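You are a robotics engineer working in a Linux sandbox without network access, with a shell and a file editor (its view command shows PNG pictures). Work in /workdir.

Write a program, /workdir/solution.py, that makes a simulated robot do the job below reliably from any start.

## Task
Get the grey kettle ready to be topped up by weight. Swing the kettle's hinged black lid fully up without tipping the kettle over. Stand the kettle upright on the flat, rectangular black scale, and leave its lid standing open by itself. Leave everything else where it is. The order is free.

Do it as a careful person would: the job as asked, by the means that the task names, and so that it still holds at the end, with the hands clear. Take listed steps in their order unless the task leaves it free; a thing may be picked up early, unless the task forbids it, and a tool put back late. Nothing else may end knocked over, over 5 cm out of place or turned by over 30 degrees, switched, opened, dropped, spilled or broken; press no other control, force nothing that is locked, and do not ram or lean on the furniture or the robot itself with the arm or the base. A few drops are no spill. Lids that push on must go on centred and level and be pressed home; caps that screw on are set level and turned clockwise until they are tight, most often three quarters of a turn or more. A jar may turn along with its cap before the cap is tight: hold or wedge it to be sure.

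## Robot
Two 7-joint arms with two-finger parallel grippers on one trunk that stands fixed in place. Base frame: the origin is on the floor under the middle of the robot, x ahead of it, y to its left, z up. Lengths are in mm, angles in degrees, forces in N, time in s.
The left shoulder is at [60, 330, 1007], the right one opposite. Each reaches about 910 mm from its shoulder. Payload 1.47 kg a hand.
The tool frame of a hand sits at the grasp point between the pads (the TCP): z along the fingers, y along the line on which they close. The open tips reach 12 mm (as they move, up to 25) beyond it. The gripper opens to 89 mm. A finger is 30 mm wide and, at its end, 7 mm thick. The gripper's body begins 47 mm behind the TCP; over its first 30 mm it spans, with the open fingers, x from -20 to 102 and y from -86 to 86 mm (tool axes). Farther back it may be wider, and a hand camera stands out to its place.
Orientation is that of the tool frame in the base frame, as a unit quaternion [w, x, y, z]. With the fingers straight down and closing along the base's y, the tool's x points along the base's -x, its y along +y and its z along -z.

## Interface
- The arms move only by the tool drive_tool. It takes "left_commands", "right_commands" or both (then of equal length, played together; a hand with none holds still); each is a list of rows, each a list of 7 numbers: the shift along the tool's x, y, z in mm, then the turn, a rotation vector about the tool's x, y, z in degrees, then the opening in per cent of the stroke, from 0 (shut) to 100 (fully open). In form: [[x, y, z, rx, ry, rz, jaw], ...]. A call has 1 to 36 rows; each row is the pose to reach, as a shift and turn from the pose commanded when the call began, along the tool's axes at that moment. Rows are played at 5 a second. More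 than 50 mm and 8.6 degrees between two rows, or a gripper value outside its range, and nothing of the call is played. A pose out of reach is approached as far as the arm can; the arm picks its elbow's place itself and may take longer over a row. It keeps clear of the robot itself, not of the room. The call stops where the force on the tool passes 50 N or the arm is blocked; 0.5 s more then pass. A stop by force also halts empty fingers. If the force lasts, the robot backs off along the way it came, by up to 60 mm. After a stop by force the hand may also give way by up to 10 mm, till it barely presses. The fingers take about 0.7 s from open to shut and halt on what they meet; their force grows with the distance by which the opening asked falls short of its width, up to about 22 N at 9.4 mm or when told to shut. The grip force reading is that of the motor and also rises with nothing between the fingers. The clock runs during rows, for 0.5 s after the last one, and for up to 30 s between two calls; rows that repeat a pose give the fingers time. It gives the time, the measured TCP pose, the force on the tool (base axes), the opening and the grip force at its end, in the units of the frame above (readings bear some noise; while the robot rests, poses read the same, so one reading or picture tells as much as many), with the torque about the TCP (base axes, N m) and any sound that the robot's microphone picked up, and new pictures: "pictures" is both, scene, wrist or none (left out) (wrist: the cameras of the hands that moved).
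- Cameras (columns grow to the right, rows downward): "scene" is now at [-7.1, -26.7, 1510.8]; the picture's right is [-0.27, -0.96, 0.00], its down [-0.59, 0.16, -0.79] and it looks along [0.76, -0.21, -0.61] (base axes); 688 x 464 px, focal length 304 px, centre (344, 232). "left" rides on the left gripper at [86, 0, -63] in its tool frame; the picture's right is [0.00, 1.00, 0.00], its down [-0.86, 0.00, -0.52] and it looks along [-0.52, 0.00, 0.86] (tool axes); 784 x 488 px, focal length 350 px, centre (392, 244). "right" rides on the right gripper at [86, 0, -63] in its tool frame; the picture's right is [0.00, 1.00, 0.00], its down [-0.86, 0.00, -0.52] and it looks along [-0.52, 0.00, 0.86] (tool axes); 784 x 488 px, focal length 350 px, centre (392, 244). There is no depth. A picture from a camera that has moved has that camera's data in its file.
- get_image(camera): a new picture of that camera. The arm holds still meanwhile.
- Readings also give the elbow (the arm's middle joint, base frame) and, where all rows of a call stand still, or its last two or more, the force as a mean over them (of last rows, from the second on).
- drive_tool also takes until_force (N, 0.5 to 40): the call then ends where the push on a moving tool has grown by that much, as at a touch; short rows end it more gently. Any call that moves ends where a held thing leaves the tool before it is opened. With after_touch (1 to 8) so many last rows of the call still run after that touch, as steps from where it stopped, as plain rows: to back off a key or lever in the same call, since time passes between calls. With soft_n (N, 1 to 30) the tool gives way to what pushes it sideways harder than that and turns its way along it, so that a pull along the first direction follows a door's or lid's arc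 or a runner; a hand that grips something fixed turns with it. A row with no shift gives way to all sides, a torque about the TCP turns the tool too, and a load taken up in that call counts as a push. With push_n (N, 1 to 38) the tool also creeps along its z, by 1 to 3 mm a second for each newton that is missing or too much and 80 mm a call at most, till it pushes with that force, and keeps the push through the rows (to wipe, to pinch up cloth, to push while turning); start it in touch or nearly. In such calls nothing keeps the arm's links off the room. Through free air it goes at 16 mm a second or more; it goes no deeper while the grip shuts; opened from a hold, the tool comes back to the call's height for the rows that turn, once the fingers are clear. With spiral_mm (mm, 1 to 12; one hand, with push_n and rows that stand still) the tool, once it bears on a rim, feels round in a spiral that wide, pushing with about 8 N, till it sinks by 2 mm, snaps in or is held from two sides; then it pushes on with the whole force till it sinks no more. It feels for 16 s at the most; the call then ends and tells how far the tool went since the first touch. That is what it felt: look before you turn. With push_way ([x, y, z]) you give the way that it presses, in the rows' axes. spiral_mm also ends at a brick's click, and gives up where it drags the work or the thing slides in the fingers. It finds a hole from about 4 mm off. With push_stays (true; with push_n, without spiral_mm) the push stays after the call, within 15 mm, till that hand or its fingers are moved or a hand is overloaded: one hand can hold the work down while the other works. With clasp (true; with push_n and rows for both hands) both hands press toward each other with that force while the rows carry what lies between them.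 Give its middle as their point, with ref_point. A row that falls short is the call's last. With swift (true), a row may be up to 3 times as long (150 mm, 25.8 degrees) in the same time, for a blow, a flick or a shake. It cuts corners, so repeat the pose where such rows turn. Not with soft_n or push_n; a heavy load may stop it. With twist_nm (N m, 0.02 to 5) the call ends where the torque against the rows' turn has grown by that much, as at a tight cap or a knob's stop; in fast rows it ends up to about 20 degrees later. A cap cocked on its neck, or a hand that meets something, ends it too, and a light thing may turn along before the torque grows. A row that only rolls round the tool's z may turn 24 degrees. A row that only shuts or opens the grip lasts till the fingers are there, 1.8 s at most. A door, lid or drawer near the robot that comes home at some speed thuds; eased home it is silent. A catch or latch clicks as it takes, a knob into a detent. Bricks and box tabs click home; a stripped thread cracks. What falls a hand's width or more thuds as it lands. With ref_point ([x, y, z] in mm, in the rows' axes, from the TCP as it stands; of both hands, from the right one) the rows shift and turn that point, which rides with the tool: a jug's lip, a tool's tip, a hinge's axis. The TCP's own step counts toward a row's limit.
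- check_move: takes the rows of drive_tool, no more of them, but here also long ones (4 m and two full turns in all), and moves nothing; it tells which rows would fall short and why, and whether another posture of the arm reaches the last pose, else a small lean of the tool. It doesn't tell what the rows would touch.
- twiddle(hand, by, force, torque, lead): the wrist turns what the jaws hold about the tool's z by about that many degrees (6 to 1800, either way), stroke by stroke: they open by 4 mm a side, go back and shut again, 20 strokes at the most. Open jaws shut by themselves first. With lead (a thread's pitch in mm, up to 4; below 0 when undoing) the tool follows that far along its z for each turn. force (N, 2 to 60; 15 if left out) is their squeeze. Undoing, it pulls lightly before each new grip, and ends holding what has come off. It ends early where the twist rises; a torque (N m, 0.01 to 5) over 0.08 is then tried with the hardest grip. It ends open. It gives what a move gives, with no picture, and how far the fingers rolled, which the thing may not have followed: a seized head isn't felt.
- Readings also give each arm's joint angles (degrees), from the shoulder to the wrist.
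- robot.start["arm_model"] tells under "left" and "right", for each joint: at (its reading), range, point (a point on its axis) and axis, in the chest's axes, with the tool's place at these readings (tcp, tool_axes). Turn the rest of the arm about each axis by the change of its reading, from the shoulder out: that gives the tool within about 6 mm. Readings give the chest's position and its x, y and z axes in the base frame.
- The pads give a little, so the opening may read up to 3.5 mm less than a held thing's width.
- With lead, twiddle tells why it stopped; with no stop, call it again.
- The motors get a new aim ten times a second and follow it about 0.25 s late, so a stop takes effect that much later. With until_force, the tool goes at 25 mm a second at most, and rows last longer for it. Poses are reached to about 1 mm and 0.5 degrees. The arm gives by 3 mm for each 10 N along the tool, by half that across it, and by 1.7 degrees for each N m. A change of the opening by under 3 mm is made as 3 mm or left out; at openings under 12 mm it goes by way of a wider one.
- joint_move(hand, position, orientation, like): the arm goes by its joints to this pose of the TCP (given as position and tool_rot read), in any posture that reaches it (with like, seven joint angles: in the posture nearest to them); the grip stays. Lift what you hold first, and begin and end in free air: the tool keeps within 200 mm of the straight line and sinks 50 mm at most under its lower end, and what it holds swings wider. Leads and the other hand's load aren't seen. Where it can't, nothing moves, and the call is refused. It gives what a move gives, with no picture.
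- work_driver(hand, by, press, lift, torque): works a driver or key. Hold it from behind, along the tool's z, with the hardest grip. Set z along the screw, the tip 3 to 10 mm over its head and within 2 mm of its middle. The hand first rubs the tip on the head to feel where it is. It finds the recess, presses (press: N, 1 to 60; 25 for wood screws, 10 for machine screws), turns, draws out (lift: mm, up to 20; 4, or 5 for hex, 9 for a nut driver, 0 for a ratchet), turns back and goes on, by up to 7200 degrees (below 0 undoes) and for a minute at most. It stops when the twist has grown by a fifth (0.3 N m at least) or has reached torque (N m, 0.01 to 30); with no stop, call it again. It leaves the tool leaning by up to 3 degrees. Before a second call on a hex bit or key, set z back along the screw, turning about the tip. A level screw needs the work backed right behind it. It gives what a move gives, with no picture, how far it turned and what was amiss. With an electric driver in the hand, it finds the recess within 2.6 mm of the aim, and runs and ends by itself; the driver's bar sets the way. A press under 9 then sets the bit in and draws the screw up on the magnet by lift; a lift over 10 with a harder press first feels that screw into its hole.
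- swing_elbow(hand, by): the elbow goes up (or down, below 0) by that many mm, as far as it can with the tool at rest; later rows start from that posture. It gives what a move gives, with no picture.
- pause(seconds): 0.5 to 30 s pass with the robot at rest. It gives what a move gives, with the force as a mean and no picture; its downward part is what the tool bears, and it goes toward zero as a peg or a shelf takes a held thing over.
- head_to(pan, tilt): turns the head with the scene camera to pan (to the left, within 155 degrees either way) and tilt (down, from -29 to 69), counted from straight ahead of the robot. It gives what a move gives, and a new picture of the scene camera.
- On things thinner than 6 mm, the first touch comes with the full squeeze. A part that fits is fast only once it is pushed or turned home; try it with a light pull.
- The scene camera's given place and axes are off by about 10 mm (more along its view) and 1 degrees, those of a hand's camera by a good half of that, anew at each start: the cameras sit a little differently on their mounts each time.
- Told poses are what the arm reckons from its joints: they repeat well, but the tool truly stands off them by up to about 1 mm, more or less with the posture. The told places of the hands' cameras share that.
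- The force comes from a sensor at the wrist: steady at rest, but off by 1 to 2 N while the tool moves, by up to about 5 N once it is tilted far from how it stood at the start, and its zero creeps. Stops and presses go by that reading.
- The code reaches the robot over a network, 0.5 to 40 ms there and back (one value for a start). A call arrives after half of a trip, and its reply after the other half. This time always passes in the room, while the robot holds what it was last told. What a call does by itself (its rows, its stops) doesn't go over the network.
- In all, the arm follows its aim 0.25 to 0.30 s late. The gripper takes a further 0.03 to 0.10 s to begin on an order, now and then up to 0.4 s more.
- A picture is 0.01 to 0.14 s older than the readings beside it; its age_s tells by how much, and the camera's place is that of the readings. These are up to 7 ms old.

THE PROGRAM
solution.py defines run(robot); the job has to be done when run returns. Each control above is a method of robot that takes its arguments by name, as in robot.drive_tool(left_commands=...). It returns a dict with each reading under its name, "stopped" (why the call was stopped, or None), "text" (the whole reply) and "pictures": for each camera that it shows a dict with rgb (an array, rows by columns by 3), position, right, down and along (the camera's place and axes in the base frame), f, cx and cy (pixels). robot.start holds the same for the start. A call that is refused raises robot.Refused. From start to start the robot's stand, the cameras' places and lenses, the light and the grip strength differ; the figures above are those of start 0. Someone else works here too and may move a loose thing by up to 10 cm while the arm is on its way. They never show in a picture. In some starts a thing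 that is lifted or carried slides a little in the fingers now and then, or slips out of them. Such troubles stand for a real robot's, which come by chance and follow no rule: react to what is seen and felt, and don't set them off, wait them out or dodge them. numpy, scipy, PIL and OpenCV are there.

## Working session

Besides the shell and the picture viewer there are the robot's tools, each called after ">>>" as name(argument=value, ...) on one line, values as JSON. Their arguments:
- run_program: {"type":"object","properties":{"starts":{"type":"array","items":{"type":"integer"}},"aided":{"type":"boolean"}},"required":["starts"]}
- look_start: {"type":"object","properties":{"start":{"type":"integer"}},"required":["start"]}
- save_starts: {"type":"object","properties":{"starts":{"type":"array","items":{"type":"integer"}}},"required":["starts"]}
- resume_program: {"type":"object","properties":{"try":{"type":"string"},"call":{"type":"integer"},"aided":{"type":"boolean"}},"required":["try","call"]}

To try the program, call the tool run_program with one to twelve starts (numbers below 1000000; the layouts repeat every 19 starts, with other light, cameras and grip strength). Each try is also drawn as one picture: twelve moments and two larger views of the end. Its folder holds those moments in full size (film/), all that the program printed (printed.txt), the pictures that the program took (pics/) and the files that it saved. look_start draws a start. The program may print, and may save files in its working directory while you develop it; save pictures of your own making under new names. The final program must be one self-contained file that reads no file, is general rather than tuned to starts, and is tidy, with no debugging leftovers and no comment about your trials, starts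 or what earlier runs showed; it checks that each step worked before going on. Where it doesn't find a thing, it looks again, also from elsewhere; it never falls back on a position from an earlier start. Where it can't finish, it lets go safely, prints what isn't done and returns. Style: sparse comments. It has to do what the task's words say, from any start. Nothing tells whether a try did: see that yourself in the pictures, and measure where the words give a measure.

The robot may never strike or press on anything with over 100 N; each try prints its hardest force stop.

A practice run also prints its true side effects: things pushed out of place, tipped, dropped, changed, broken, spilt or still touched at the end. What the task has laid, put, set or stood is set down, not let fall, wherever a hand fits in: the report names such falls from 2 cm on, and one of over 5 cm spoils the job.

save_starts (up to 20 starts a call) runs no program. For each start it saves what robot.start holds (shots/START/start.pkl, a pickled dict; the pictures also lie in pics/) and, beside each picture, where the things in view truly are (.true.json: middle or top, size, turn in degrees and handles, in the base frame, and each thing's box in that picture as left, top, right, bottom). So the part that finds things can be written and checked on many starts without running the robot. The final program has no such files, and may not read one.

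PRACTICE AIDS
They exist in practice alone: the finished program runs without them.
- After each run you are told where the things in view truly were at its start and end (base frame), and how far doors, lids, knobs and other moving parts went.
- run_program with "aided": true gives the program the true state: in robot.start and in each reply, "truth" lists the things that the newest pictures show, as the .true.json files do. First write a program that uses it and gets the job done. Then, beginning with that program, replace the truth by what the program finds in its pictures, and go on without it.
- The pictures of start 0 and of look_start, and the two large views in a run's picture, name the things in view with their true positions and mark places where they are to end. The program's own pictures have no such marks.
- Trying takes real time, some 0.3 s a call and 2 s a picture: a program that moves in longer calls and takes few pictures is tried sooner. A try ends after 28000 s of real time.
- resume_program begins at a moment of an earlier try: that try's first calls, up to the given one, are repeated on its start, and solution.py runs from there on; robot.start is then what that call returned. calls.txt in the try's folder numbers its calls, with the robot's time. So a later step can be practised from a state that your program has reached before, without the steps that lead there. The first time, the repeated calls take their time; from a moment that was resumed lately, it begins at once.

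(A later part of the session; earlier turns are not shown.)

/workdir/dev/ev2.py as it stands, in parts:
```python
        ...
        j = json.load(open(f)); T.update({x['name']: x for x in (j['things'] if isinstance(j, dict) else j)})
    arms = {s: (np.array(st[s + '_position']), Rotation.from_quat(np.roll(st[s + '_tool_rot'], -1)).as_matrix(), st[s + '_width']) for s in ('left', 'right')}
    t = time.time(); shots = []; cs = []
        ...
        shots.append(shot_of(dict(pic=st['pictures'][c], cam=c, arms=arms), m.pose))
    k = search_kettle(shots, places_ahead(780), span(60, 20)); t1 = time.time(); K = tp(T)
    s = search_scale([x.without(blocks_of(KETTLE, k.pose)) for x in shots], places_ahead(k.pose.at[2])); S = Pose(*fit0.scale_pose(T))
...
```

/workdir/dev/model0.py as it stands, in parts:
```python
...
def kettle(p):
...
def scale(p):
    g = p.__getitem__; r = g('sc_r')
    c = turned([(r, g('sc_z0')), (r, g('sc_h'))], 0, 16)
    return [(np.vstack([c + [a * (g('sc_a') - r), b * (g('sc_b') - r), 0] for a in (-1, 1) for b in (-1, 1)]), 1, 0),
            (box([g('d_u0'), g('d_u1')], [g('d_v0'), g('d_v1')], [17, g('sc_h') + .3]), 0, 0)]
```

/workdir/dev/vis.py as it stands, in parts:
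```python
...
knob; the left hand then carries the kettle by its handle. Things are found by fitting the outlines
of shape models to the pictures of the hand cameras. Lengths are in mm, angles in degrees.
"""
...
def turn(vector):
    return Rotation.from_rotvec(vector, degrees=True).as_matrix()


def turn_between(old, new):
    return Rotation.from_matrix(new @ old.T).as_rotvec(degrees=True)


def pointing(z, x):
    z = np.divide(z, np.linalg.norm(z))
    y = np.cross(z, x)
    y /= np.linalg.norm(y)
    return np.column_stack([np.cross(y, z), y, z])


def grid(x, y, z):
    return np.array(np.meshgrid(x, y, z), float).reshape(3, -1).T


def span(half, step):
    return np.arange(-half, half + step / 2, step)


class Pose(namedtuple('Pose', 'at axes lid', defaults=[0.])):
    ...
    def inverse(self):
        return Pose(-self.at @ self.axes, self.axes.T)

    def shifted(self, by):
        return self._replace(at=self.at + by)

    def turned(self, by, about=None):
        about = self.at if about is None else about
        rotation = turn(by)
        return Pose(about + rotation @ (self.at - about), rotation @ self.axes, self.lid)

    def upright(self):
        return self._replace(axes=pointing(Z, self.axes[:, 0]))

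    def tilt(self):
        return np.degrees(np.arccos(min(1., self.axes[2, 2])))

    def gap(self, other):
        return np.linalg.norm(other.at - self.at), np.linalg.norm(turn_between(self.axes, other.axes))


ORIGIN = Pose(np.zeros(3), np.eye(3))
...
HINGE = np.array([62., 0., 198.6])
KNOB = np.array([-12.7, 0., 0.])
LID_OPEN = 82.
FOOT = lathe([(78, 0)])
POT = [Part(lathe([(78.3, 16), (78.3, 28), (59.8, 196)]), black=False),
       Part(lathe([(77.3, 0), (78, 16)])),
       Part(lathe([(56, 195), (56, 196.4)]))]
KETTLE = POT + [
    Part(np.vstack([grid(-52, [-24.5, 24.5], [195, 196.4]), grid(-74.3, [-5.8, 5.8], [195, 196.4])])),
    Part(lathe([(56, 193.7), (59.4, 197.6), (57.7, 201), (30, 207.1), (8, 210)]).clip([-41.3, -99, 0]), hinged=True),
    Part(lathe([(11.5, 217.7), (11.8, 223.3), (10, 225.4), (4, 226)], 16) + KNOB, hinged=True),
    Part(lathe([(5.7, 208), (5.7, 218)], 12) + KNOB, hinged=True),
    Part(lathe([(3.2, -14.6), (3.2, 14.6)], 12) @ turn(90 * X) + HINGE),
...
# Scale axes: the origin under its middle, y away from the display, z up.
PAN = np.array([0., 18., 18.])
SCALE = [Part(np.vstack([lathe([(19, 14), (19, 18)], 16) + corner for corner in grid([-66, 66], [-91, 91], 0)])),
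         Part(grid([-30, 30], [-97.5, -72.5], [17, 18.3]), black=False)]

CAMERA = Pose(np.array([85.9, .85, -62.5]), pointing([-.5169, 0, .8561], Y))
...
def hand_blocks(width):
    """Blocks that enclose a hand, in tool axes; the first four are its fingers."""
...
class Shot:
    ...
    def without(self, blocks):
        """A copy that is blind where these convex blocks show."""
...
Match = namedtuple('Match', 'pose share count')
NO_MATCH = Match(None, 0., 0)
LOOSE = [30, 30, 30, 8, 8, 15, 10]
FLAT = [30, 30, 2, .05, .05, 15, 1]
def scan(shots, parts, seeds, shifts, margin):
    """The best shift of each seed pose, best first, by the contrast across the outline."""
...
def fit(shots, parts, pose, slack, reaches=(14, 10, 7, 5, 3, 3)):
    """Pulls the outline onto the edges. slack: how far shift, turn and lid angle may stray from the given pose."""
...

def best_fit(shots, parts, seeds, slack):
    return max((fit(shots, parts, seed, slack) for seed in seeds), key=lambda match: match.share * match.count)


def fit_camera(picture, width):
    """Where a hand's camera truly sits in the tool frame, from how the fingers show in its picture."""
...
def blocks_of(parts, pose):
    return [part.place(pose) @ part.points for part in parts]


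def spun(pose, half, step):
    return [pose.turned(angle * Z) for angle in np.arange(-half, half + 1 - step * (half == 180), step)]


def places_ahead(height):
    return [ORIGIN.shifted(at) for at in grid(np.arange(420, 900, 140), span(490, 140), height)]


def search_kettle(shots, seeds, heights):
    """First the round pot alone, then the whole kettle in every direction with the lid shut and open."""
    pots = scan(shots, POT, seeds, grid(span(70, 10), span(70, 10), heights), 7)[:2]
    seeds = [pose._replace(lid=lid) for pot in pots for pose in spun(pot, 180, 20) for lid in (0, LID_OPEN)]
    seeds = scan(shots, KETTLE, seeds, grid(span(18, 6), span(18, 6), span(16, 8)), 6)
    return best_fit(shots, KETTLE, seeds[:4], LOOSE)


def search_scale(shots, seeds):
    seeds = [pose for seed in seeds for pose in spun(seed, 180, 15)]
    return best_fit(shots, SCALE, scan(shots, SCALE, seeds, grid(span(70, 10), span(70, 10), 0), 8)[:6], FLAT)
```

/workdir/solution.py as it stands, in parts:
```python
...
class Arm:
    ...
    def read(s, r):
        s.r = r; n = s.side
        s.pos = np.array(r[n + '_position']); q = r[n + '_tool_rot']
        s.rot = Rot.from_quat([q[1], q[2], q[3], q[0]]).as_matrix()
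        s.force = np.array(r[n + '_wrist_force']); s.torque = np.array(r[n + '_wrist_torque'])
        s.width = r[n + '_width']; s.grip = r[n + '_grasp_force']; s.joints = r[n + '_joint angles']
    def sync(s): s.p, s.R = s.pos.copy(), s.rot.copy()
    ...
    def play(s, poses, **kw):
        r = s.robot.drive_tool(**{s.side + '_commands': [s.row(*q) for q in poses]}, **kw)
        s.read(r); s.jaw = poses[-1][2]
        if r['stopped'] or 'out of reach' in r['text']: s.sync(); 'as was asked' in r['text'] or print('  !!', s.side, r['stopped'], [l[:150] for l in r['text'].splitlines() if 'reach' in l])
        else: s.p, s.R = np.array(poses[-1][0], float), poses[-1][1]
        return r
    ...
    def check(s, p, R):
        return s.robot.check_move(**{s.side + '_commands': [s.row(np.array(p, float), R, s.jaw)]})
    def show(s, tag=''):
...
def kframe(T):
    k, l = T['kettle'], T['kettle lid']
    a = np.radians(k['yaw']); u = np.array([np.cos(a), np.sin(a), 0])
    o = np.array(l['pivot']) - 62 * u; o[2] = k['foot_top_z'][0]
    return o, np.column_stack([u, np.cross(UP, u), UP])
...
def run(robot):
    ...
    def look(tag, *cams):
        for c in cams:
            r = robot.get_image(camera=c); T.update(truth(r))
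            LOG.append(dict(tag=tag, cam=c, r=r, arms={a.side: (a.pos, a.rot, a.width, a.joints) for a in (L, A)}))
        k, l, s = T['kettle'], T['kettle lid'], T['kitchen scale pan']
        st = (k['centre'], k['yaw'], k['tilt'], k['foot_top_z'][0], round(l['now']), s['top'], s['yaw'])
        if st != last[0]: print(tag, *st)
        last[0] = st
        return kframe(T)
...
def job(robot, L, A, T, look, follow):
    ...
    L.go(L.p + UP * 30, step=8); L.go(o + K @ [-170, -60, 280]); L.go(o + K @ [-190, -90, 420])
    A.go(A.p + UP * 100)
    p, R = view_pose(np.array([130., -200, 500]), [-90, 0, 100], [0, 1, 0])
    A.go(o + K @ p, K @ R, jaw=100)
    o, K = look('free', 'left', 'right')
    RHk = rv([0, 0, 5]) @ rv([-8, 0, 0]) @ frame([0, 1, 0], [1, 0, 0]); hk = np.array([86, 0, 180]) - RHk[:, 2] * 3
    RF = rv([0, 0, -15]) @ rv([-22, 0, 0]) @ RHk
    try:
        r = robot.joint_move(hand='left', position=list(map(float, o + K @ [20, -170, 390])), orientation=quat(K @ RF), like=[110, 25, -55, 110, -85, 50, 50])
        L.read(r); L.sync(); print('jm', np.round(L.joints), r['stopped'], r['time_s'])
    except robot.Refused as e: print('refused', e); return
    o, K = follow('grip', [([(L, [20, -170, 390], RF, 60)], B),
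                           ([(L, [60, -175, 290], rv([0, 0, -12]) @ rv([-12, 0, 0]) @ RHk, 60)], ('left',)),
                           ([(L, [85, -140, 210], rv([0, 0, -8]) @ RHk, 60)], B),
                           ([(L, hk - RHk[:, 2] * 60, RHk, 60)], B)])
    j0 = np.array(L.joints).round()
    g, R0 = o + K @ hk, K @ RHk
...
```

```bash
cd /workdir/dev && python3 - <<'E'
s = open('vis.py').read()
i = s.index('def spun(')
s = s[:i] + '''def spun(pose, half, step):
    return [pose.turned(angle * Z) for angle in np.arange(-half, half + 1 - step * (half == 180), step)]


def places_ahead(height):
    return [Pose(at, turn(-90 * Z)) for at in grid(np.arange(420, 900, 140), span(490, 140), height)]


def places_around(pose):
    return [pose.shifted(by) for by in grid([-70, 70], [-70, 70], 0)]


def refit_kettle(shots, seeds):
    """The kettle close to one of these poses, however its lid stands."""
    seeds = [seed._replace(lid=lid) for seed in seeds for lid in np.linspace(0, LID_OPEN, 4)]
    seeds = scan(shots, KETTLE, seeds, grid(span(20, 5), span(20, 5), span(15, 5)), 5)
    return best_fit(shots, KETTLE, seeds[:4], LOOSE)


def search_kettle(shots, seeds):
    """First the round pot alone, then the whole kettle in every direction."""
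    pots = scan(shots, POT, seeds, grid(span(70, 10), span(70, 10), span(60, 20)), 7)[:2]
    seeds = [pose._replace(lid=lid) for pot in pots for pose in spun(pot, 180, 20) for lid in (0, LID_OPEN)]
    return refit_kettle(shots, scan(shots, KETTLE, seeds, grid(span(18, 6), span(18, 6), span(16, 8)), 6)[:3])


def search_scale(shots, seeds):
    seeds = [pose for seed in seeds for pose in spun(seed, 90, 15)]
    return best_fit(shots, SCALE, scan(shots, SCALE, seeds, grid(span(70, 10), span(70, 10), 0), 8)[:6], FLAT)
'''
open('vis.py', 'w').write(s)
s = open('ev2.py').read().replace("places_ahead(780), span(60, 20))", "places_ahead(780))")
open('ev2.py', 'w').write(s)
E
cat > main.py <<'E'


# ---------------------------------------------------------------- the hands

class Setback(Exception):
    """A step went wrong. The hands withdraw, and the job goes on from what is then seen."""


def require(condition, complaint):
    if not condition:
        raise Setback(complaint)


def backed(pose, distance):
    return pose.shifted(-distance * pose.axes[:, 2])


def raised(pose, height):
    return pose.shifted(max(0, height - pose.at[2]) * Z)


class Hand:
    def __init__(self, robot, readings, side):
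        self.robot, self.readings, self.side = robot, readings, side
        self.jaw = 100
        self.mount = Match(CAMERA, 0., 0)
        self.trail = []

    def read(self, name):
        return np.array(self.readings[f'{self.side}_{name}'])

    @property
    def pose(self):
        return Pose(self.read('position'), Rotation.from_quat(np.roll(self.read('tool_rot'), -1)).as_matrix())

    def force(self):
        self.readings.update(self.robot.pause(seconds=.5))
        return self.read('wrist_force')

    def blocks(self):
        forearm = np.vstack([end + grid(*[[-45, 45]] * 3) for end in (backed(self.pose, 255).at, self.read('elbow'))])
        return [self.pose @ block for block in hand_blocks(self.read('width'))] + [forearm]

    def commands(self, poses):
        steps = [self.pose.inverse() @ pose for pose in poses]
        rows = [np.r_[step.at, turn_between(ORIGIN.axes, step.axes), self.jaw].tolist() for step in steps]
        return {f'{self.side}_commands': rows}

    def reaches(self, poses):
        return 'fall short' not in self.robot.check_move(**self.commands(poses))['text']

    def is_at(self, goal, distance, angle):
        return np.less(self.pose.gap(goal), (distance, angle)).all()

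    def play(self, poses, **options):
        """Returns whether the rows ran without a stop."""
        self.readings.update(self.robot.drive_tool(**self.commands(poses + poses[-1:]), **options))
        return not self.readings['stopped']

    def move(self, goal, step=30, **options):
        start = self.pose
        distance, angle = start.gap(goal)
        shift, spin = goal.at - start.at, turn_between(start.axes, goal.axes)
        parts = np.linspace(0, 1, int(min(max(distance / step, angle / 8), 34)) + 2)[1:]
        return self.play([start.turned(part * spin).shifted(part * shift) for part in parts], **options)

    def travel(self, goal, posture, height):
        """Where the wrist has to roll far, the arm goes by its joints, at a height clear of everything."""
        if abs(self.read('joint angles')[6] - posture[6]) > 100:
            self.move(raised(self.pose, height))
            orientation = np.roll(Rotation.from_matrix(goal.axes).as_quat(), 1)
            self.readings.update(self.robot.joint_move(hand=self.side, position=raised(goal, height).at.tolist(),
                                                       orientation=orientation.tolist(), like=posture))
        self.move(goal)

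    def set_jaw(self, opening):
        self.jaw = opening
        self.play([self.pose])
        return self.read('width')

    def retrace(self):
        while self.trail:
            self.move(self.trail.pop())


# ---------------------------------------------------------------- the job

ROUNDS = 10
SEEN, SURE = .58, .75
WORKTOP = 780
HEADROOM = 480
HOVER = 9

# Joint angles of the left arm with its wrist rolled one way or the other.
START_POSTURE = [60, -20, -25, 95, 0, 90, -150]
HANDLE_POSTURE = [110, 25, -55, 110, -85, 50, 50]

# In base axes.
LOOKOUTS = [(330, 170, 1240), (330, 400, 1240), (450, 240, 1200)]
FINGERS_DOWN = pointing(-Z, -X)
OVERLOOK = pointing([1, 1, -1.4], Z)

# In kettle axes.
SPOUT_AXES = pointing([.919, .335, -.208], [.342, -.94, 0])
KNOB_LEANS = (30, 42, 54)
HANDLE_SKEWS = (5, -3, -10, -16)


def knob_grip(lean, lid):
    axes = turn(lean * X) @ pointing(-Z, -Y)
    return ORIGIN.turned(lid * Y, HINGE) @ Pose(KNOB + 224.5 * Z - axes @ [5, 0, 16], axes)


def handle_grip(skew):
    return backed(Pose(np.array([86., 0, 180]), turn(skew * Z) @ turn(-8 * X) @ pointing(Y, X)), 3)


def lowest(kettle):
    return (kettle @ FOOT)[:, 2].min()


class Job:
    def __init__(self, robot):
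        readings = dict(robot.start)
        self.robot = robot
        self.left, self.right = Hand(robot, readings, 'left'), Hand(robot, readings, 'right')
        self.kettle = self.scale = None

    def shoot(self, hand):
        picture = self.robot.get_image(camera=hand.side)['pictures'][hand.side]
        if hand.jaw > 40:
            hand.mount = max(hand.mount, fit_camera(picture, hand.read('width')), key=merit)
        other = self.right if hand is self.left else self.left
        return Shot(picture, hand.pose @ hand.mount.pose).without(hand.blocks()[:4] + other.blocks())

    def worktop(self):
        return self.scale.at[2] if self.scale else self.kettle.at[2] if self.kettle else WORKTOP

    def see_kettle(self, shots):
        match = refit_kettle(shots, spun(self.kettle, 6, 6)) if self.kettle else NO_MATCH
        if match.share < SURE:
            match = max(match, search_kettle(shots, places_ahead(self.worktop())), key=merit)
        if match.share > SEEN:
            self.kettle = match.pose
        return match.share > SEEN

    def see_scale(self, shots):
        shots = [shot.without(blocks_of(KETTLE, self.kettle)) for shot in shots]
        match = fit(shots, SCALE, self.scale, FLAT) if self.scale else NO_MATCH
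        if match.share < SURE:
            seeds = places_around(self.scale) if self.scale else places_ahead(self.worktop())
            match = max(match, search_scale(shots, seeds), key=merit)
        if match.share > SEEN:
            self.scale = match.pose
        return match.share > SEEN

    def survey(self):
        """Finds the kettle and the scale, from where the hands are or else from other places."""
        for lookout in [None] + LOOKOUTS:
            if lookout:
                self.right.jaw = self.left.jaw = 100
                self.right.move(Pose(np.multiply(lookout, [1, -1, 1]), FINGERS_DOWN))
                self.left.travel(Pose(np.array(lookout), FINGERS_DOWN), START_POSTURE, self.worktop() + HEADROOM)
            shots = [self.shoot(self.left), self.shoot(self.right)]
            if self.see_kettle(shots) and self.see_scale(shots):
                return
        raise Setback('the kettle and the scale were not both found')

    def track(self, watcher, seeds=None):
        match = refit_kettle([self.shoot(watcher)], seeds or spun(self.kettle, 6, 6))
        require(match.share > SEEN, 'the kettle is not where it was')
        self.kettle = match.pose

    def approach(self, hand, stage, watcher, within=10, **options):
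        """Brings a hand to a pose in kettle axes and looks if the kettle still stands as it did."""
        for _ in range(3):
            hand.move(self.kettle @ stage, **options)
            self.track(watcher)
            if hand.is_at(self.kettle @ stage, within, within):
                return True
        return False

    def lid_is_up(self):
        return self.kettle.lid > LID_OPEN - 5

    def is_on_scale(self):
        return self.kettle.tilt() < 3 and np.linalg.norm((self.kettle.at - self.scale @ PAN)[:2]) < 15

    def hold_down(self):
        """Lays the shut left fingers on the spout and presses, so that the lid's pull can't tip the kettle."""
        left = self.left
        for place in ([-130, -25, 250], [-80, -5, 228]):
            left.trail.append(left.pose)
            there = self.approach(left, Pose(np.array(place), SPOUT_AXES), self.right, within=4)
        require(there, 'the left hand does not reach the spout')
        left.trail.append(left.pose)
        free = left.force()
        left.move(left.pose.shifted(-28 * Z), step=3, until_force=4)
        require(205 < (self.kettle.inverse() @ left.pose.at)[2] < 219, 'the spout was not felt')
        left.move(left.pose.shifted(-10 * Z), step=3)
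        require((left.force() - free)[2] > 7, 'the kettle is not held down')

    def swing_lid(self, lean):
        right = self.right
        there = self.approach(right, knob_grip(lean, self.kettle.lid), right, within=3, step=10, until_force=3)
        require(there, 'the fingers do not get round the knob')
        require(20 < right.set_jaw(0) < 28, 'the knob was missed')
        hinge, axis, swing = self.kettle @ HINGE, self.kettle.axes[:, 1], LID_OPEN - self.kettle.lid
        done = right.play([right.pose.turned(part * swing * axis, hinge) for part in np.linspace(0, 1, 25)[1:]])
        require(done and 20 < right.read('width') < 28, 'the lid did not follow')
        self.kettle = self.kettle._replace(lid=LID_OPEN)

    def open_lid(self):
        left, right = self.left, self.right
        left.jaw, right.jaw = 0, 55
        left.travel(self.kettle @ Pose(np.array([-200, -70, 330]), SPOUT_AXES), START_POSTURE, self.worktop() + HEADROOM)
        self.approach(right, knob_grip(KNOB_LEANS[0], 0)._replace(at=np.array([10, -110, 380])), right, within=25)
        try:
            leans = (lean for lean in KNOB_LEANS if right.reaches(
                [self.kettle @ knob_grip(lean, lid) for lid in np.linspace(self.kettle.lid, LID_OPEN, 4)]))
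            lean = next(leans, None)
            require(lean, 'the knob is out of reach')
            self.approach(right, backed(knob_grip(lean, self.kettle.lid), 70), right)
            self.hold_down()
            self.track(right)
            self.swing_lid(lean)
        finally:
            right.set_jaw(55)
            right.move(backed(right.pose, 50))
            right.move(raised(right.pose, self.worktop() + 400))
            left.retrace()
        self.park_right()

    def park_right(self):
        self.right.jaw = 100
        self.right.move(Pose(self.kettle.at + [-150, -300, 450], OVERLOOK))

    def reach_handle(self):
        """Comes down in front of the handle and slides the open left fingers round its top bar."""
        left = self.left

        def stage(place, yaw, pitch):
            return Pose(np.array(place), turn(yaw * Z) @ turn(pitch * X) @ pointing(Y, X))

        entry = stage([20, -170, 390], -10, -30)
        left.jaw = 60
        left.travel(self.kettle @ entry, HANDLE_POSTURE, self.worktop() + HEADROOM)
        self.track(left)
        require(left.is_at(self.kettle @ entry, 60, 20), 'the left hand does not get in front of the handle')
        skews = (skew for skew in HANDLE_SKEWS if left.reaches([self.kettle @ backed(handle_grip(skew), -8)]))
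        skew = next(skews, None)
        require(skew, 'the handle is out of reach')
        grip = handle_grip(skew)
        for pose in (stage([60, -175, 290], skew - 12, -20), stage([80 + 2 * skew, -135, 210], skew - 8, -8)):
            left.trail.append(left.pose)
            self.approach(left, pose, left)
        left.trail.append(left.pose)
        require(self.approach(left, backed(grip, 60), left, within=4, step=10, until_force=3),
                'the left hand does not reach the handle')
        left.trail.append(left.pose)
        require(self.approach(left, grip, left, within=4, step=10, until_force=3),
                'the fingers do not get round the handle')

    def bear_to_scale(self, empty):
        """Carries the kettle just clear of the scale in short legs, levelling it and looking after each."""
        left, right = self.left, self.right
        on_plate = (abs(self.scale.inverse() @ self.kettle.at)[:2] < PLATE).all() and self.kettle.tilt() < 3
        top = lowest(self.kettle) + (0 if on_plate else PAN[2])
        self.scale = self.scale.shifted((top - (self.scale @ PAN)[2]) * Z)
        gripped = left.pose
        right.trail.append(right.pose)
        right.move(Pose(self.scale @ PAN + [-165, -10, 430], OVERLOOK))
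        for _ in range(12):
            require(self.see_scale([self.shoot(right)]), 'the scale is not in sight')
            way = (self.scale @ PAN - self.kettle.at) * [1, 1, 0]
            distance, clear = np.linalg.norm(way), lowest(self.kettle) > top + 3
            if distance < 3:
                return
            held = left.pose.inverse() @ self.kettle
            level = self.kettle.upright() @ held.inverse()
            lean = turn_between(gripped.axes, level.axes)
            axes = turn(lean / max(1, np.linalg.norm(lean) / 18)) @ gripped.axes @ held.axes
            goal = Pose(self.kettle.at + clear * way / max(1, distance / 80), axes)
            goal = goal.shifted((top + HOVER - lowest(goal)) * Z)
            done = left.move(goal @ held.inverse(), step=20 if clear else 5)
            require(done and left.read('width') > 15 and (empty - left.force())[2] > 2, 'the kettle slipped')
            hanging = left.pose @ held
            self.track(left, [hanging.turned(angle * hanging.axes[:, 1], left.pose.at) for angle in span(18, 6)])
        raise Setback('the kettle does not get over the scale')

    def set_down(self, empty):
        """Lowers the left hand till it bears no weight."""
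        left = self.left
        for _ in range(20):
            borne = (empty - left.force())[2]
            if borne < 2:
                return
            if borne > 6:
                left.move(left.pose.shifted(-30 * Z), step=2, until_force=float(borne - 2.5))
            else:
                left.move(left.pose.shifted(-1.5 * Z))

    def carry(self):
        left = self.left
        self.park_right()
        try:
            self.reach_handle()
            gripped, empty = left.pose, left.force()
            try:
                require(20 < left.set_jaw(0) < 33, 'the handle was missed')
                self.bear_to_scale(empty)
            finally:
                self.set_down(empty)
                left.set_jaw(60)
                left.trail = [pose.shifted(left.pose.at - gripped.at) for pose in left.trail[:-1]]
                left.trail.append(backed(left.pose, 60))
        finally:
            self.right.retrace()
            left.retrace()


def run(robot):
    job = Job(robot)
    for _ in range(ROUNDS):
        try:
            job.survey()
            if not job.lid_is_up():
                job.open_lid()
            elif not job.is_on_scale():
                job.carry()
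            else:
                print('Done: the kettle stands on the scale with its lid up.')
                return
        except (Setback, robot.Refused) as setback:
            print(f'Setback: {setback}.')
    print('Not done')
E
python3 - <<'E'
s = open('/workdir/dev/vis.py').read()
s = s.replace('''def best_fit(shots, parts, seeds, slack):
    return max((fit(shots, parts, seed, slack) for seed in seeds), key=lambda match: match.share * match.count)
''', '''def merit(match):
    return match.share * match.count


def best_fit(shots, parts, seeds, slack):
    return max((fit(shots, parts, seed, slack) for seed in seeds), key=merit)
''')
s = s.replace("PAN = np.array([0., 18., 18.])\n", "PAN = np.array([0., 18., 18.])\nPLATE = (85, 110)\n")
open('/workdir/dev/vis.py', 'w').write(s)
E
cat > dbg.py <<'E'


# ---- development only
import pickle, time, sys
np.set_printoptions(precision=1, suppress=True, linewidth=170)
LOG, T, LINES = [], {}, []
def note(*a): LINES.append(' '.join(str(x) for x in a))
def true_kettle():
    k, l = T['kettle'], T['kettle lid']; ax = np.array(l['axis']) / np.linalg.norm(l['axis'])
    a = (np.arctan2(-ax[0], ax[1]) + np.radians(k['yaw'])) / 2
    u = np.array([np.cos(a), np.sin(a), 0])
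    o = (np.array(l['pivot']) - 58.3 * u + np.array(k['centre']) - 28.2 * u) / 2 - 3.3 * u; o[2] = k['foot_top_z'][0]
    return Pose(o, np.column_stack([u, np.cross(Z, u), Z]), l['now'])
class Spy:
    def __init__(s, robot): s.r = robot; s.start = robot.start; s.Refused = robot.Refused; s.n = 0; s.t = 0
    def __getattr__(s, name):
        def call(**kw):
            s.n += 1
            try: r = getattr(s.r, name)(**kw)
            except s.Refused as e: note(s.n, 'REFUSED', name, str(e)[:200]); raise
            t = r.get('truth')
            if t: T.update({x['name']: x for x in (t.get('things', t) if isinstance(t, dict) else t)})
            s.t = r.get('time_s', s.t)
            if name in ('drive_tool', 'joint_move'):
                side = kw.get('hand') or [k for k in kw if k.endswith('commands')][0][:-9]
                note(s.n, name[:5], side, 't', s.t, np.array(r[side + '_position']), 'J', np.round(r[side + '_joint angles']).astype(int), 'F', np.array(r[side + '_wrist_force']), 'w', r[side + '_width'], r['stopped'] or '', 'OUT' if 'out of reach' in r['text'] else '', r.get('sound') or '')
            elif name == 'pause': note(s.n, 'pause', np.array(r['left_wrist_force']))
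            elif name == 'check_move': note(s.n, 'check', r['text'][:150].replace('\n', ' '))
            return r
        return call
def wrap(name, kind):
    f = globals()[name]
    def g(shots, *a, **k):
        t = time.process_time(); m = f(shots, *a, **k)
        if name == 'fit' and sys._getframe(1).f_code.co_name != 'see_scale': return m
        if name == 'refit_kettle' and sys._getframe(1).f_code.co_name == 'search_kettle': return m
        s = ''
        if m.pose is not None:
            s = f'{m.pose.at} tilt {m.pose.tilt():.1f} lid {m.pose.lid:.1f}'
            if kind == 'K' and 'kettle' in T:
                K = true_kettle(); s += f" err {m.pose.at - K.at} top {m.pose @ [0, 0, 200] - K @ [0, 0, 200]} {turn_between(K.axes, m.pose.axes)} true tilt {T['kettle']['tilt']} lid {K.lid}"
            if kind == 'S' and 'kitchen scale pan' in T: s += f" err {m.pose @ PAN - T['kitchen scale pan']['top']}"
        note('     ', kind, name, len(shots), round(m.share, 2), m.count, s, round(time.process_time() - t, 1))
        return m
    globals()[name] = g
for _n, _k in (('refit_kettle', 'K'), ('search_kettle', 'K'), ('search_scale', 'S'), ('fit', 'S')): wrap(_n, _k)
_shoot = Job.shoot
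def shoot(self, hand):
    m = hand.mount; s = _shoot(self, hand)
    if m is not hand.mount: note('      mount', hand.side, hand.mount.pose.at - CAMERA.at, turn_between(CAMERA.axes, hand.mount.pose.axes), round(hand.mount.share, 2), hand.mount.count)
    LOG.append(dict(n=self.robot.n, side=hand.side, jpg=cv2.imencode('.png', s.picture['rgb'])[1], pic={k: v for k, v in s.picture.items() if k != 'rgb'}, camera=tuple(s.camera), mask=np.packbits(np.isnan(s.tone)), T=dict(T), kettle=self.kettle and tuple(self.kettle), scale=self.scale and tuple(self.scale)))
    return s
Job.shoot = shoot
_run = run
def run(robot):
    spy = Spy(robot)
    try: globals().get('prelude', lambda r: None)(spy); _run(spy)
    finally:
        open('trace.txt', 'w').write('\n'.join(LINES) + '\n'); pickle.dump(LOG, open('log.pkl', 'wb')); print('calls', spy.n, 't', spy.t)
E
cat vis.py main.py dbg.py > ../solution.py; export OMP_NUM_THREADS=1 OPENBLAS_NUM_THREADS=1; python3 -c "
import sys; sys.path.insert(0,'/workdir'); import solution as s
print(s.knob_grip(30,0), s.handle_grip(5))"; (python3 ev2.py 0 4 5 > /tmp/a.txt & python3 ev2.py 10 16 17 > /tmp/b.txt; wait; cat /tmp/a.txt /tmp/b.txt)
```

```text
Pose(at=array([-12.7,  -3.7, 240.9]), axes=array([[ 0. , -1. ,  0. ],
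       [-0.9,  0. ,  0.5],
       [-0.5,  0. , -0.9]]), lid=0.0) Pose(at=array([ 86.3,  -3. , 180.4]), axes=array([[ 1. ,  0. , -0.1],
       [ 0.1, -0.1,  1. ],
       [ 0. , -1. , -0.1]]), lid=0.0)
0 [88.9 78.6] K [ 1.3 -1.4 -7.6] [-0.4  0.   0.3] 0 0.9 223 S [ 2.2  1.5 -7.9] 0.1 0.86 154 t 4.2 2.0
4 [79.5 95.8] K [11.2 -9.1 -7. ] [-2.5 -2.1 -2.2] 0 0.64 154 S [ 9.4 -3.6 -4. ] -0.3 0.71 129 t 4.5 2.2
5 [90.5 85.3] K [ 3.3  1.5 -8.1] [1.2 0.8 1.4] 2 0.69 187 S [ 3.   6.4 -7.1] 0.8 0.64 116 t 3.8 2.2
10 [89.7 88.3] K [ 0.8 -1.8 -1.6] [0.1 0.1 0.3] 0 0.66 145 S [-6.8 -3.1 -3. ] -0.2 0.85 157 t 4.2 1.6
16 [77.5 87.3] K [-3.7 -1.6 -1.4] [-0.4  0.8 -0.3] 4 0.75 203 S [-3.1 -0.6 -1.7] -0.2 0.81 153 t 4.5 2.2
17 [83.5 79.6] K [ 2.2 -2.5  0.2] [ 0.3 -0.   0.7] 0 0.66 141 S [-0.7 -0.1 -3.1] 0.4 0.74 131 t 3.9 1.7
```

>>> run_program(starts=[1], aided=true)

```text
start 1: the program ran to its end; ended at 125 s after 77 calls; force stops 0; side effects: none; picture: runs/013_start1/film.png
truly, at the start (base frame, mm): kettle lid middle [576.0, -69.0, 972.0], turned to -0.0 degrees (shut 0.0, open 82.0); kettle middle [574.0, -97.0, 871.0], turned -94.0 degrees; kitchen scale pan top [609.0, 153.0, 791.0], turned -94.0 degrees; kitchen scale tare button middle [502.0, 105.0, 792.0], slid to -0.0 (shut 0.0, open 2.0)
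truly, at the end (base frame, mm): kettle lid middle [605.0, 97.0, 1047.0], turned to 81.7 degrees (shut 0.0, open 82.0); kettle middle [606.0, 118.0, 889.0], turned -94.0 degrees; kettle switch middle [508.0, 101.0, 813.0], turned to 0.0 degrees (shut 0.0, open 14.0); kitchen scale tare button middle [502.0, 105.0, 792.0], slid to -0.0 (shut 0.0, open 2.0); mug middle [462.0, -398.0, 820.0], turned -129.0 degrees; kitchen scale middle [591.0, 154.0, 782.0], turned -94.0 degrees; tea box middle [796.0, -502.0, 1419.0], turned -87.0 degrees
truly, parts that move: kettle lid turns from 0 (shut) to 82 (open) degrees: -0 at the start, -0 to 81.9 on the way, 81.7 at the end; kitchen scale tare button slides from 0 (shut) to 2 (open) mm: -0 at the start, -0 to -0 on the way, -0 at the end; kettle switch turns from 0 (shut) to 14 (open) degrees: -0 at the start, -0 to -0 on the way, 0 at the end; top cutlery unit drawer slides from 0 (shut) to 437 (open) mm: 0 at the start, 0 to 0 on the way, 0 at the end
Done: the kettle stands on the scale with its lid up.
calls 77 t 124.7
```

```bash
cd /workdir && cat runs/013_start1/trace.txt | cut -c1-210
```

```text
      mount left [-3.6 -5.2 -1. ] [-0.2  0.2  0.1] 0.83 114
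      mount right [ 0.1 -1.8  3.7] [-0.1  0.1  0.4] 0.99 108
      K search_kettle 2 0.87 243 [576.9 -64.3 774.2] tilt 0.3 lid 0.7 err [0.7 1.2 1.2] top [-0.2  0.8  1.2] [ 0.1 -0.2  0. ] true tilt 0 lid -0.0 3.5
      S search_scale 2 0.98 203 [591.8 154.5 773.4] tilt 0.0 lid 0.0 err [0.8 0.3 0.4] 1.7
3 drive left t 8.5 [ 518.9  139.9 1103.8] J [  90  -61  -70  138   24   23 -176] F [-1.2  0.8 -1.5] w 0.0   
4 drive right t 10.6 [ 465.2  -67.4 1153.1] J [  66  -17  -20  111  -31   67 -122] F [-0.2 -0.2  0.3] w 48.8   
      K refit_kettle 1 0.95 165 [578.1 -65.5 773.5] tilt 0.5 lid 0.0 err [1.9 0.  0.5] top [0.1 0.  0.5] [-0.  -0.5  0.4] true tilt 0 lid -0.0 0.7
6 check every row is in reach
7 drive right t 13.1 [ 538.2  -50.2 1075. ] J [  63   -3  -26  112  -27   50 -126] F [ 0.  -0.2  0.5] w 48.8   
      K refit_kettle 1 0.91 218 [577.5 -65.6 773.3] tilt 0.4 lid 0.0 err [ 1.2 -0.   0.3] top [-0.3  0.2  0.3] [-0.1 -0.4  0.3] true tilt 0 lid -0.0 0.9
9 drive left t 15.8 [ 558.4   65.6 1022.7] J [ 113  -72  -87  135   -1    7 -166] F [-1.2  1.3 -1.7] w 0.0   
      K refit_kettle 1 0.91 217 [577.4 -65.3 773.2] tilt 0.4 lid 0.1 err [1.2 0.3 0.2] top [-0.4  0.4  0.2] [-0.  -0.4  0.3] true tilt 0 lid -0.0 1.0
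11 drive left t 18.1 [ 575.7   14.3 1001.3] J [ 125  -76  -93  129  -12    1 -159] F [-0.9  1.  -1.9] w 0.0   
      K refit_kettle 1 0.91 206 [577.4 -65.3 773.1] tilt 0.4 lid 0.2 err [1.1 0.2 0.1] top [-0.4  0.5  0.1] [-0.1 -0.4  0.4] true tilt 0 lid -0.0 0.8
13 pause [-1.1  1.2 -1.8]
14 drive left t 22.4 [576.3  14.9 984.9] J [ 125  -79  -95  129  -22    1 -153] F [-0.9  0.7 -1.4] w 0.0 stopped in row 9 (left hand): the force on the tool changed by as much as was asked; the commanded pose n
15 drive left t 24.0 [576.1  15.  984.7] J [ 125  -80  -96  129  -23    0 -154] F [-2.3  1.9 12.6] w 0.0   
16 pause [-2.4  2.1 12.7]
      K refit_kettle 1 0.95 207 [577.3 -65.8 772.8] tilt 0.5 lid 0.3 err [ 1.1 -0.2 -0.2] top [-0.4  0.3 -0.2] [-0.1 -0.4  0.3] true tilt 0 lid -0.0 0.8
18 drive right t 29.6 [ 572.5  -52.6 1014.1] J [  60    5  -27  114  -25   40 -127] F [-0.3  0.2  0.6] w 48.8   
      K refit_kettle 1 0.74 217 [577.7 -65.8 772.6] tilt 0.7 lid 0.4 err [ 1.5 -0.3 -0.4] top [-1.1  0.4 -0.4] [-0.2 -0.7  0.2] true tilt 0 lid -0.0 1.3
20 drive right t 32.7 [ 572.1  -52.4 1014.5] J [  60    5  -27  114  -25   40 -127] F [-2.8 -0.5  2.6] w 24.1   
21 drive right t 38.2 [ 565.3 -158.4 1051.7] J [  99  -75  -81  146    9   -8 -177] F [0.9 0.6 2.7] w 24.1   
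22 drive right t 39.6 [ 565.1 -158.7 1050.9] J [  98  -74  -81  146    9   -8 -176] F [0.1 0.4 0.2] w 48.8   
23 drive right t 41.5 [ 538.3 -199.6 1056.5] J [  87  -76  -80  151   -4   -2 -166] F [0.  0.8 0.3] w 48.8   
24 drive right t 43.0 [ 538.  -199.4 1174. ] J [  85  -70  -66  143  -10    7 -144] F [-0.3  0.7 -0.3] w 48.8   
25 drive left t 43.9 [576.2  13.8 990.9] J [ 125  -77  -95  128  -22    1 -151] F [-1.3  0.9 -1.7] w 0.0   
26 drive left t 45.3 [ 557.5   65.6 1023.5] J [ 114  -78  -89  134  -22    8 -150] F [-1.2  1.  -1.4] w 0.0   
27 drive left t 46.8 [ 519.8  140.3 1104.2] J [  96  -78  -75  139  -18   21 -145] F [-1.2  1.1 -1.7] w 0.0   
28 drive right t 50.4 [ 427.1 -366.1 1223. ] J [ 23 -45 -31 122  13  68 -53] F [-0.3  0.1  0. ] w 88.8   
      K refit_kettle 2 0.67 231 [575.9 -65.6 771.4] tilt 0.5 lid 82.8 err [-0.3 -0.  -1.6] top [ 1.2 -0.7 -1.6] [ 0.2  0.4 -0.6] true tilt 0 lid 81.8 1.0
      K search_kettle 2 0.27 68 [ 572.5 -427.3  808.2] tilt 5.3 lid 0.0 err [  -3.8 -361.7   35.2] top [  14.5 -360.4   34.3] [  -8.1   -0.3 -176.5] true tilt 0 lid 81.8 2.5
      S fit 2 0.72 70 [589.5 152.2 770.9] tilt 0.0 lid 0.0 err [-1.5 -1.3 -2.1] 0.0
      S search_scale 2 0.73 70 [589.5 152.1 770.7] tilt 0.0 lid 0.0 err [-1.5 -1.5 -2.3] 0.2
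31 drive right t 56.1 [ 426.1 -365.6 1221.1] J [ 23 -45 -31 123  13  68 -53] F [-0.1  0.3  0.2] w 88.8   
32 drive left t 57.9 [ 520.3  140.8 1251. ] J [  99  -69  -59  123  -12   32 -134] F [-1.2  1.1 -1.6] w 53.2   
33 joint left t 61.0 [ 408.1  -72.9 1251.3] J [113 -23 -38 109 -71  66 -13] F [-0.5  0.8  0.9] w 53.2   
34 drive left t 62.3 [ 407.7  -73.4 1161.6] J [111 -23 -40 122 -78  59  -2] F [-0.5  0.6  0.6] w 53.2   
      K refit_kettle 1 0.91 241 [575.4 -66.6 772. ] tilt 0.2 lid 81.4 err [-0.8 -1.  -1. ] top [-0.1 -0.6 -1. ] [-0.1  0.2  0.1] true tilt 0 lid 81.8 0.7
36 check every row is in reach
37 drive left t 64.8 [ 398.1 -113.2 1063. ] J [108  -5 -39 127 -91  55  27] F [-1.1  1.   0.8] w 53.2   
      K refit_kettle 1 0.91 283 [576.  -65.9 772.2] tilt 0.2 lid 82.0 err [-0.3 -0.3 -0.8] top [-0.6  0.4 -0.8] [-0.2 -0.1  0. ] true tilt 0 lid 81.8 0.6
39 drive left t 67.2 [ 434.7 -146.2  983. ] J [108  22 -43 120 -98  54  52] F [-1.4  1.1  0.7] w 53.2   
      K refit_kettle 1 0.93 328 [576.5 -66.  772.8] tilt 0.1 lid 81.6 err [ 0.2 -0.4 -0.2] top [ 0.7 -0.3 -0.2] [-0.   0.1 -0.1] true tilt 0 lid 81.8 0.7
41 drive left t 72.0 [ 508.2 -152.5  961.2] J [ 96  35 -40 106 -89  50  48] F [-1.4  1.6  0.7] w 53.2   
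      K refit_kettle 1 0.91 322 [575.5 -65.8 772.7] tilt 0.3 lid 81.7 err [-0.8 -0.3 -0.3] top [ 0.   0.4 -0.3] [-0.2  0.2  0.3] true tilt 0 lid 81.8 1.0
43 drive left t 76.5 [ 568.1 -151.1  953.7] J [ 90  42 -41  98 -89  43  47] F [-1.3  1.3  0.7] w 53.2   
      K refit_kettle 1 0.8 218 [576.1 -65.7 772.8] tilt 0.2 lid 81.5 err [-0.2 -0.1 -0.2] top [ 0.6  0.2 -0.2] [-0.1  0.2  0.1] true tilt 0 lid 81.8 1.7
45 pause [-1.5  1.2  0.7]
46 drive left t 81.5 [ 568.4 -150.5  953. ] J [ 89  42 -41  98 -89  43  47] F [-1.3  1.7 -0.1] w 26.0   
47 drive right t 85.7 [ 443.   141.  1223.2] J [ 21  -5  30 101  -3  39   8] F [-0.2  0.1 -0.3] w 88.8   
      S fit 1 1.0 119 [590.1 152.2 770.4] tilt 0.0 lid 0.0 err [-1.  -2.1 -2.6] 0.0
49 drive left t 87.9 [ 567.1 -151.4  980.4] J [ 90  39 -42  99 -89  44  44] F [-1.9  1.4 -8. ] w 26.0   
50 pause [-1.7  1.4 -8.2]
      K refit_kettle 1 0.85 179 [577.  -70.2 799.7] tilt 1.3 lid 80.3 err [ 1.5 -4.2  2.7] top [0.9 0.2 2.6] [-1.2 -0.2 -0.4] true tilt 1 lid 81.8 2.3
      S fit 1 1.0 119 [589.7 151.3 769.2] tilt 0.0 lid 0.0 err [-1.4 -3.  -3.8] 0.0
53 drive left t 93.1 [578.9 -76.3 979.2] J [  91   31  -46  111 -101   42   52] F [-1.3  1.7 -7.9] w 26.0   
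54 pause [-1.2  1.5 -8.2]
      K refit_kettle 1 0.83 176 [587.6   8.4 800.1] tilt 0.2 lid 80.8 err [ 0.6 -1.   1.1] top [ 1.  -0.5  1.1] [-0.1  0.1 -0.3] true tilt 0 lid 81.8 1.9
      S fit 1 1.0 103 [589.8 151.3 768.5] tilt 0.0 lid 0.0 err [-1.3 -3.  -4.5] 0.0
57 drive left t 97.8 [589.    3.1 977.8] J [  92   23  -52  122 -114   42   60] F [-1.3  1.6 -8. ] w 26.0   
58 pause [-1.4  1.4 -8.1]
      K refit_kettle 1 0.85 182 [598.1  87.8 799. ] tilt 0.1 lid 80.9 err [ 1.1 -0.7  1. ] top [ 1.2 -0.2  1. ] [-0.1  0.  -0.3] true tilt 0 lid 81.8 2.1
      S fit 1 0.99 82 [589.8 151.2 768. ] tilt 0.0 lid 0.0 err [-1.3 -3.1 -5. ] 0.0
61 drive left t 102.8 [599.   64.7 977.8] J [  91   17  -57  128 -126   42   66] F [-1.2  1.2 -8.3] w 26.0   
62 pause [-1.3  1.3 -8.3]
      K refit_kettle 1 0.84 179 [608.  149.6 799. ] tilt 0.1 lid 80.7 err [ 1.  -0.8  1. ] top [ 1.1 -0.6  1. ] [-0.1  0.  -0.3] true tilt 0 lid 81.8 1.9
      S fit 1 1.0 56 [589.7 151.3 767.8] tilt 0.0 lid 0.0 err [-1.3 -3.  -5.2] 0.0
65 pause [-1.2  1.1 -8.3]
66 drive left t 109.1 [599.7  64.2 970.4] J [  90   19  -56  128 -126   42   67] F [-1.4  1.9 -4. ] w 26.0 stopped in row 8 (left hand): the force on the tool changed by as much as was asked; the commanded pose
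67 pause [-1.5  1.7 -4.5]
68 drive left t 111.1 [599.8  64.  970.4] J [  90   19  -56  128 -126   42   67] F [-2.1  1.6 -1.8] w 26.0   
69 pause [-1.4  1.6 -0.5]
70 drive left t 115.0 [599.8  63.9 969.2] J [  90   19  -55  128 -126   43   67] F [-1.5  1.4  0.8] w 53.6   
71 drive right t 119.1 [ 425.2 -366.  1220.7] J [ 22 -45 -30 123  14  68 -54] F [-0.2  0.3  0. ] w 88.8   
72 drive left t 120.3 [540.2  62.8 976.5] J [  98    5  -55  139 -122   54   59] F [-1.2  1.1  0.4] w 53.6   
73 drive left t 121.6 [466.6  68.8 998.5] J [  98  -23  -49  155 -131   66   49] F [-1.3  1.3  0.5] w 53.6   
74 drive left t 123.1 [ 429.2  102.2 1078.7] J [  86  -52  -36  157 -107   57   10] F [-1.1  0.8  0.7] w 53.6   
75 drive left t 124.7 [ 439.6  141.7 1177.7] J [ 87 -61 -32 143 -80  61 -24] F [-1.   0.6  0.5] w 53.6   
      mount left [-3.9 -4.9 -0.7] [-0.   0.1  0.2] 1.0 105
      K refit_kettle 2 0.63 218 [608.1 149.7 790.6] tilt 0.3 lid 82.1 err [-0.2  0.3 -0.4] top [-0.6  1.3 -0.4] [-0.3 -0.1  0. ] true tilt 0 lid 81.7 1.2
      K search_kettle 2 0.4 38 [ 598.5 -424.   758.2] tilt 2.3 lid 22.1 err [  -9.7 -573.4  -32.8] top [  -2.9 -577.4  -33. ] [ 2.5  0.4 99.7] true tilt 0 lid 81.7 7.6
      S fit 2 0.84 163 [592.8 155.  768.5] tilt 0.0 lid 0.0 err [ 1.7  0.7 -4.5] 0.0
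```

View /workdir/runs/013_start1/film.png

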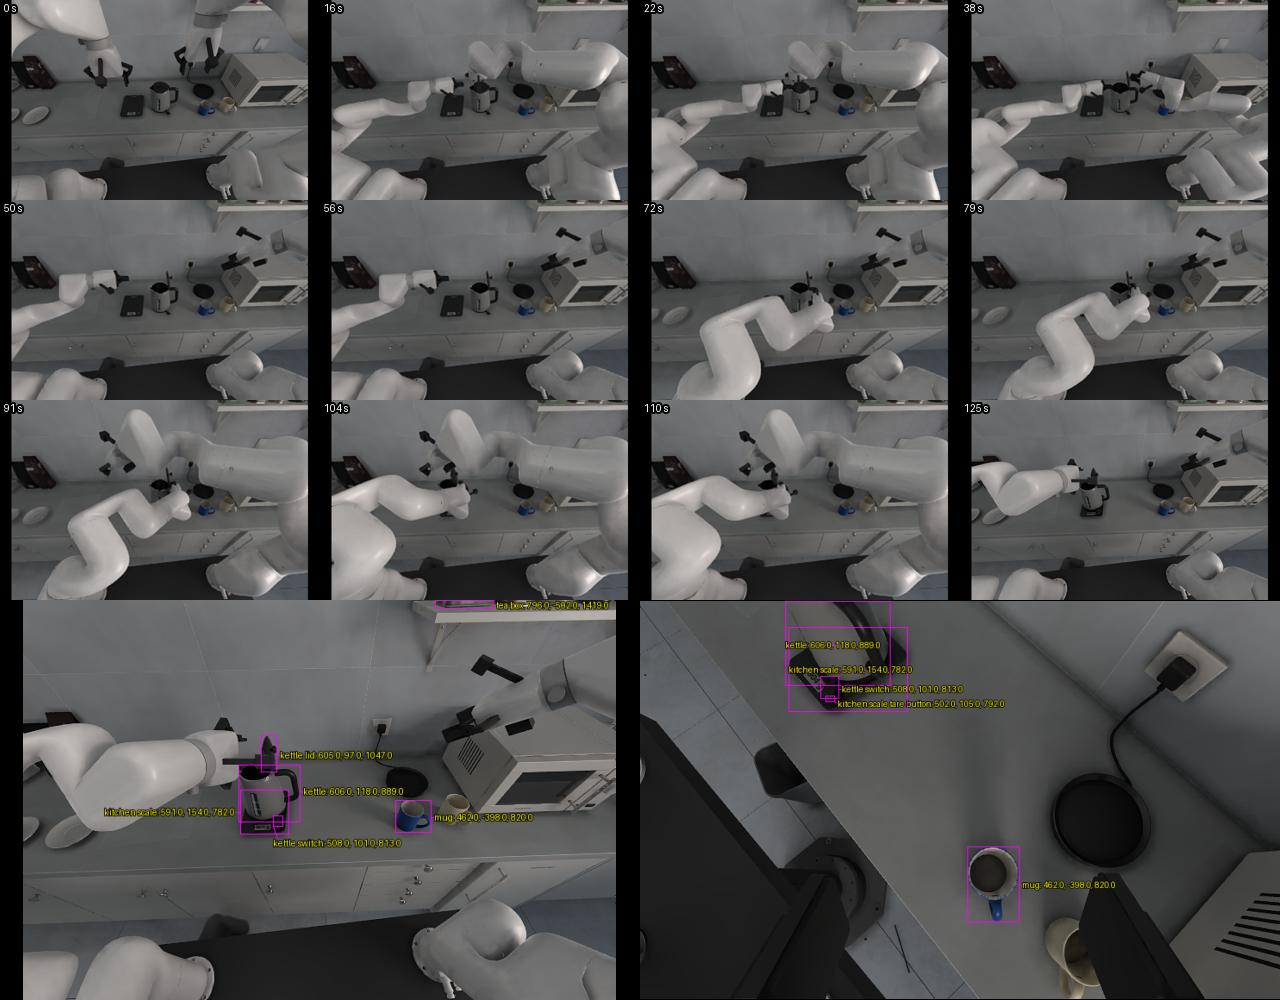

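```bash
cd /workdir/dev && python3 - <<'E'
s = open('main.py').read()
s = s.replace("OVERLOOK = pointing([1, 1, -1.4], Z)\n", "")
s = s.replace("Pose(self.kettle.at + [-150, -300, 450], OVERLOOK)", "Pose(self.kettle.at + [-150, -300, 450], pointing([1, 1, -.8], Z))")
s = s.replace("Pose(self.scale @ PAN + [-165, -10, 430], OVERLOOK)", "Pose(self.scale @ PAN + [-165, -10, 430], pointing([1, 1, -1.4], Z))")
open('main.py', 'w').write(s)
E
cat vis.py main.py dbg.py > ../solution.py
cat > summ.py <<'E'
import sys, re, glob, numpy as np
for d in sorted(glob.glob(f'/workdir/runs/{sys.argv[1]}*')):
    try: L = open(d + '/trace.txt').read().splitlines()
    except OSError: continue
    K = [(float(m[2]), m[1]) for m in (re.search(r'K refit_kettle (\d) ([\d.]+)', l) for l in L) if m]
    S = [m[1] for m in (re.search(r'S \w+ \d ([\d.]+ \d+)', l) for l in L) if m]
    top = [np.linalg.norm([float(x) for x in m[1].split()]) for m in (re.search(r'K refit_kettle 1 .* top \[(.*?)\]', l) for l in L) if m]
    print(d[14:], ' '.join('%d%s' % (100 * s, '*' * (n == '2')) for s, n in K), '| S', ' '.join(s.replace(' ', '/').lstrip('0') for s in S), '| top %.1f' % max(top or [0]), '| OUT', sum('OUT' in l for l in L), 'stops', sum('stopped' in l for l in L), 'REF', sum('REFUSED' in l for l in L))
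E
```

```text
(no output)
```

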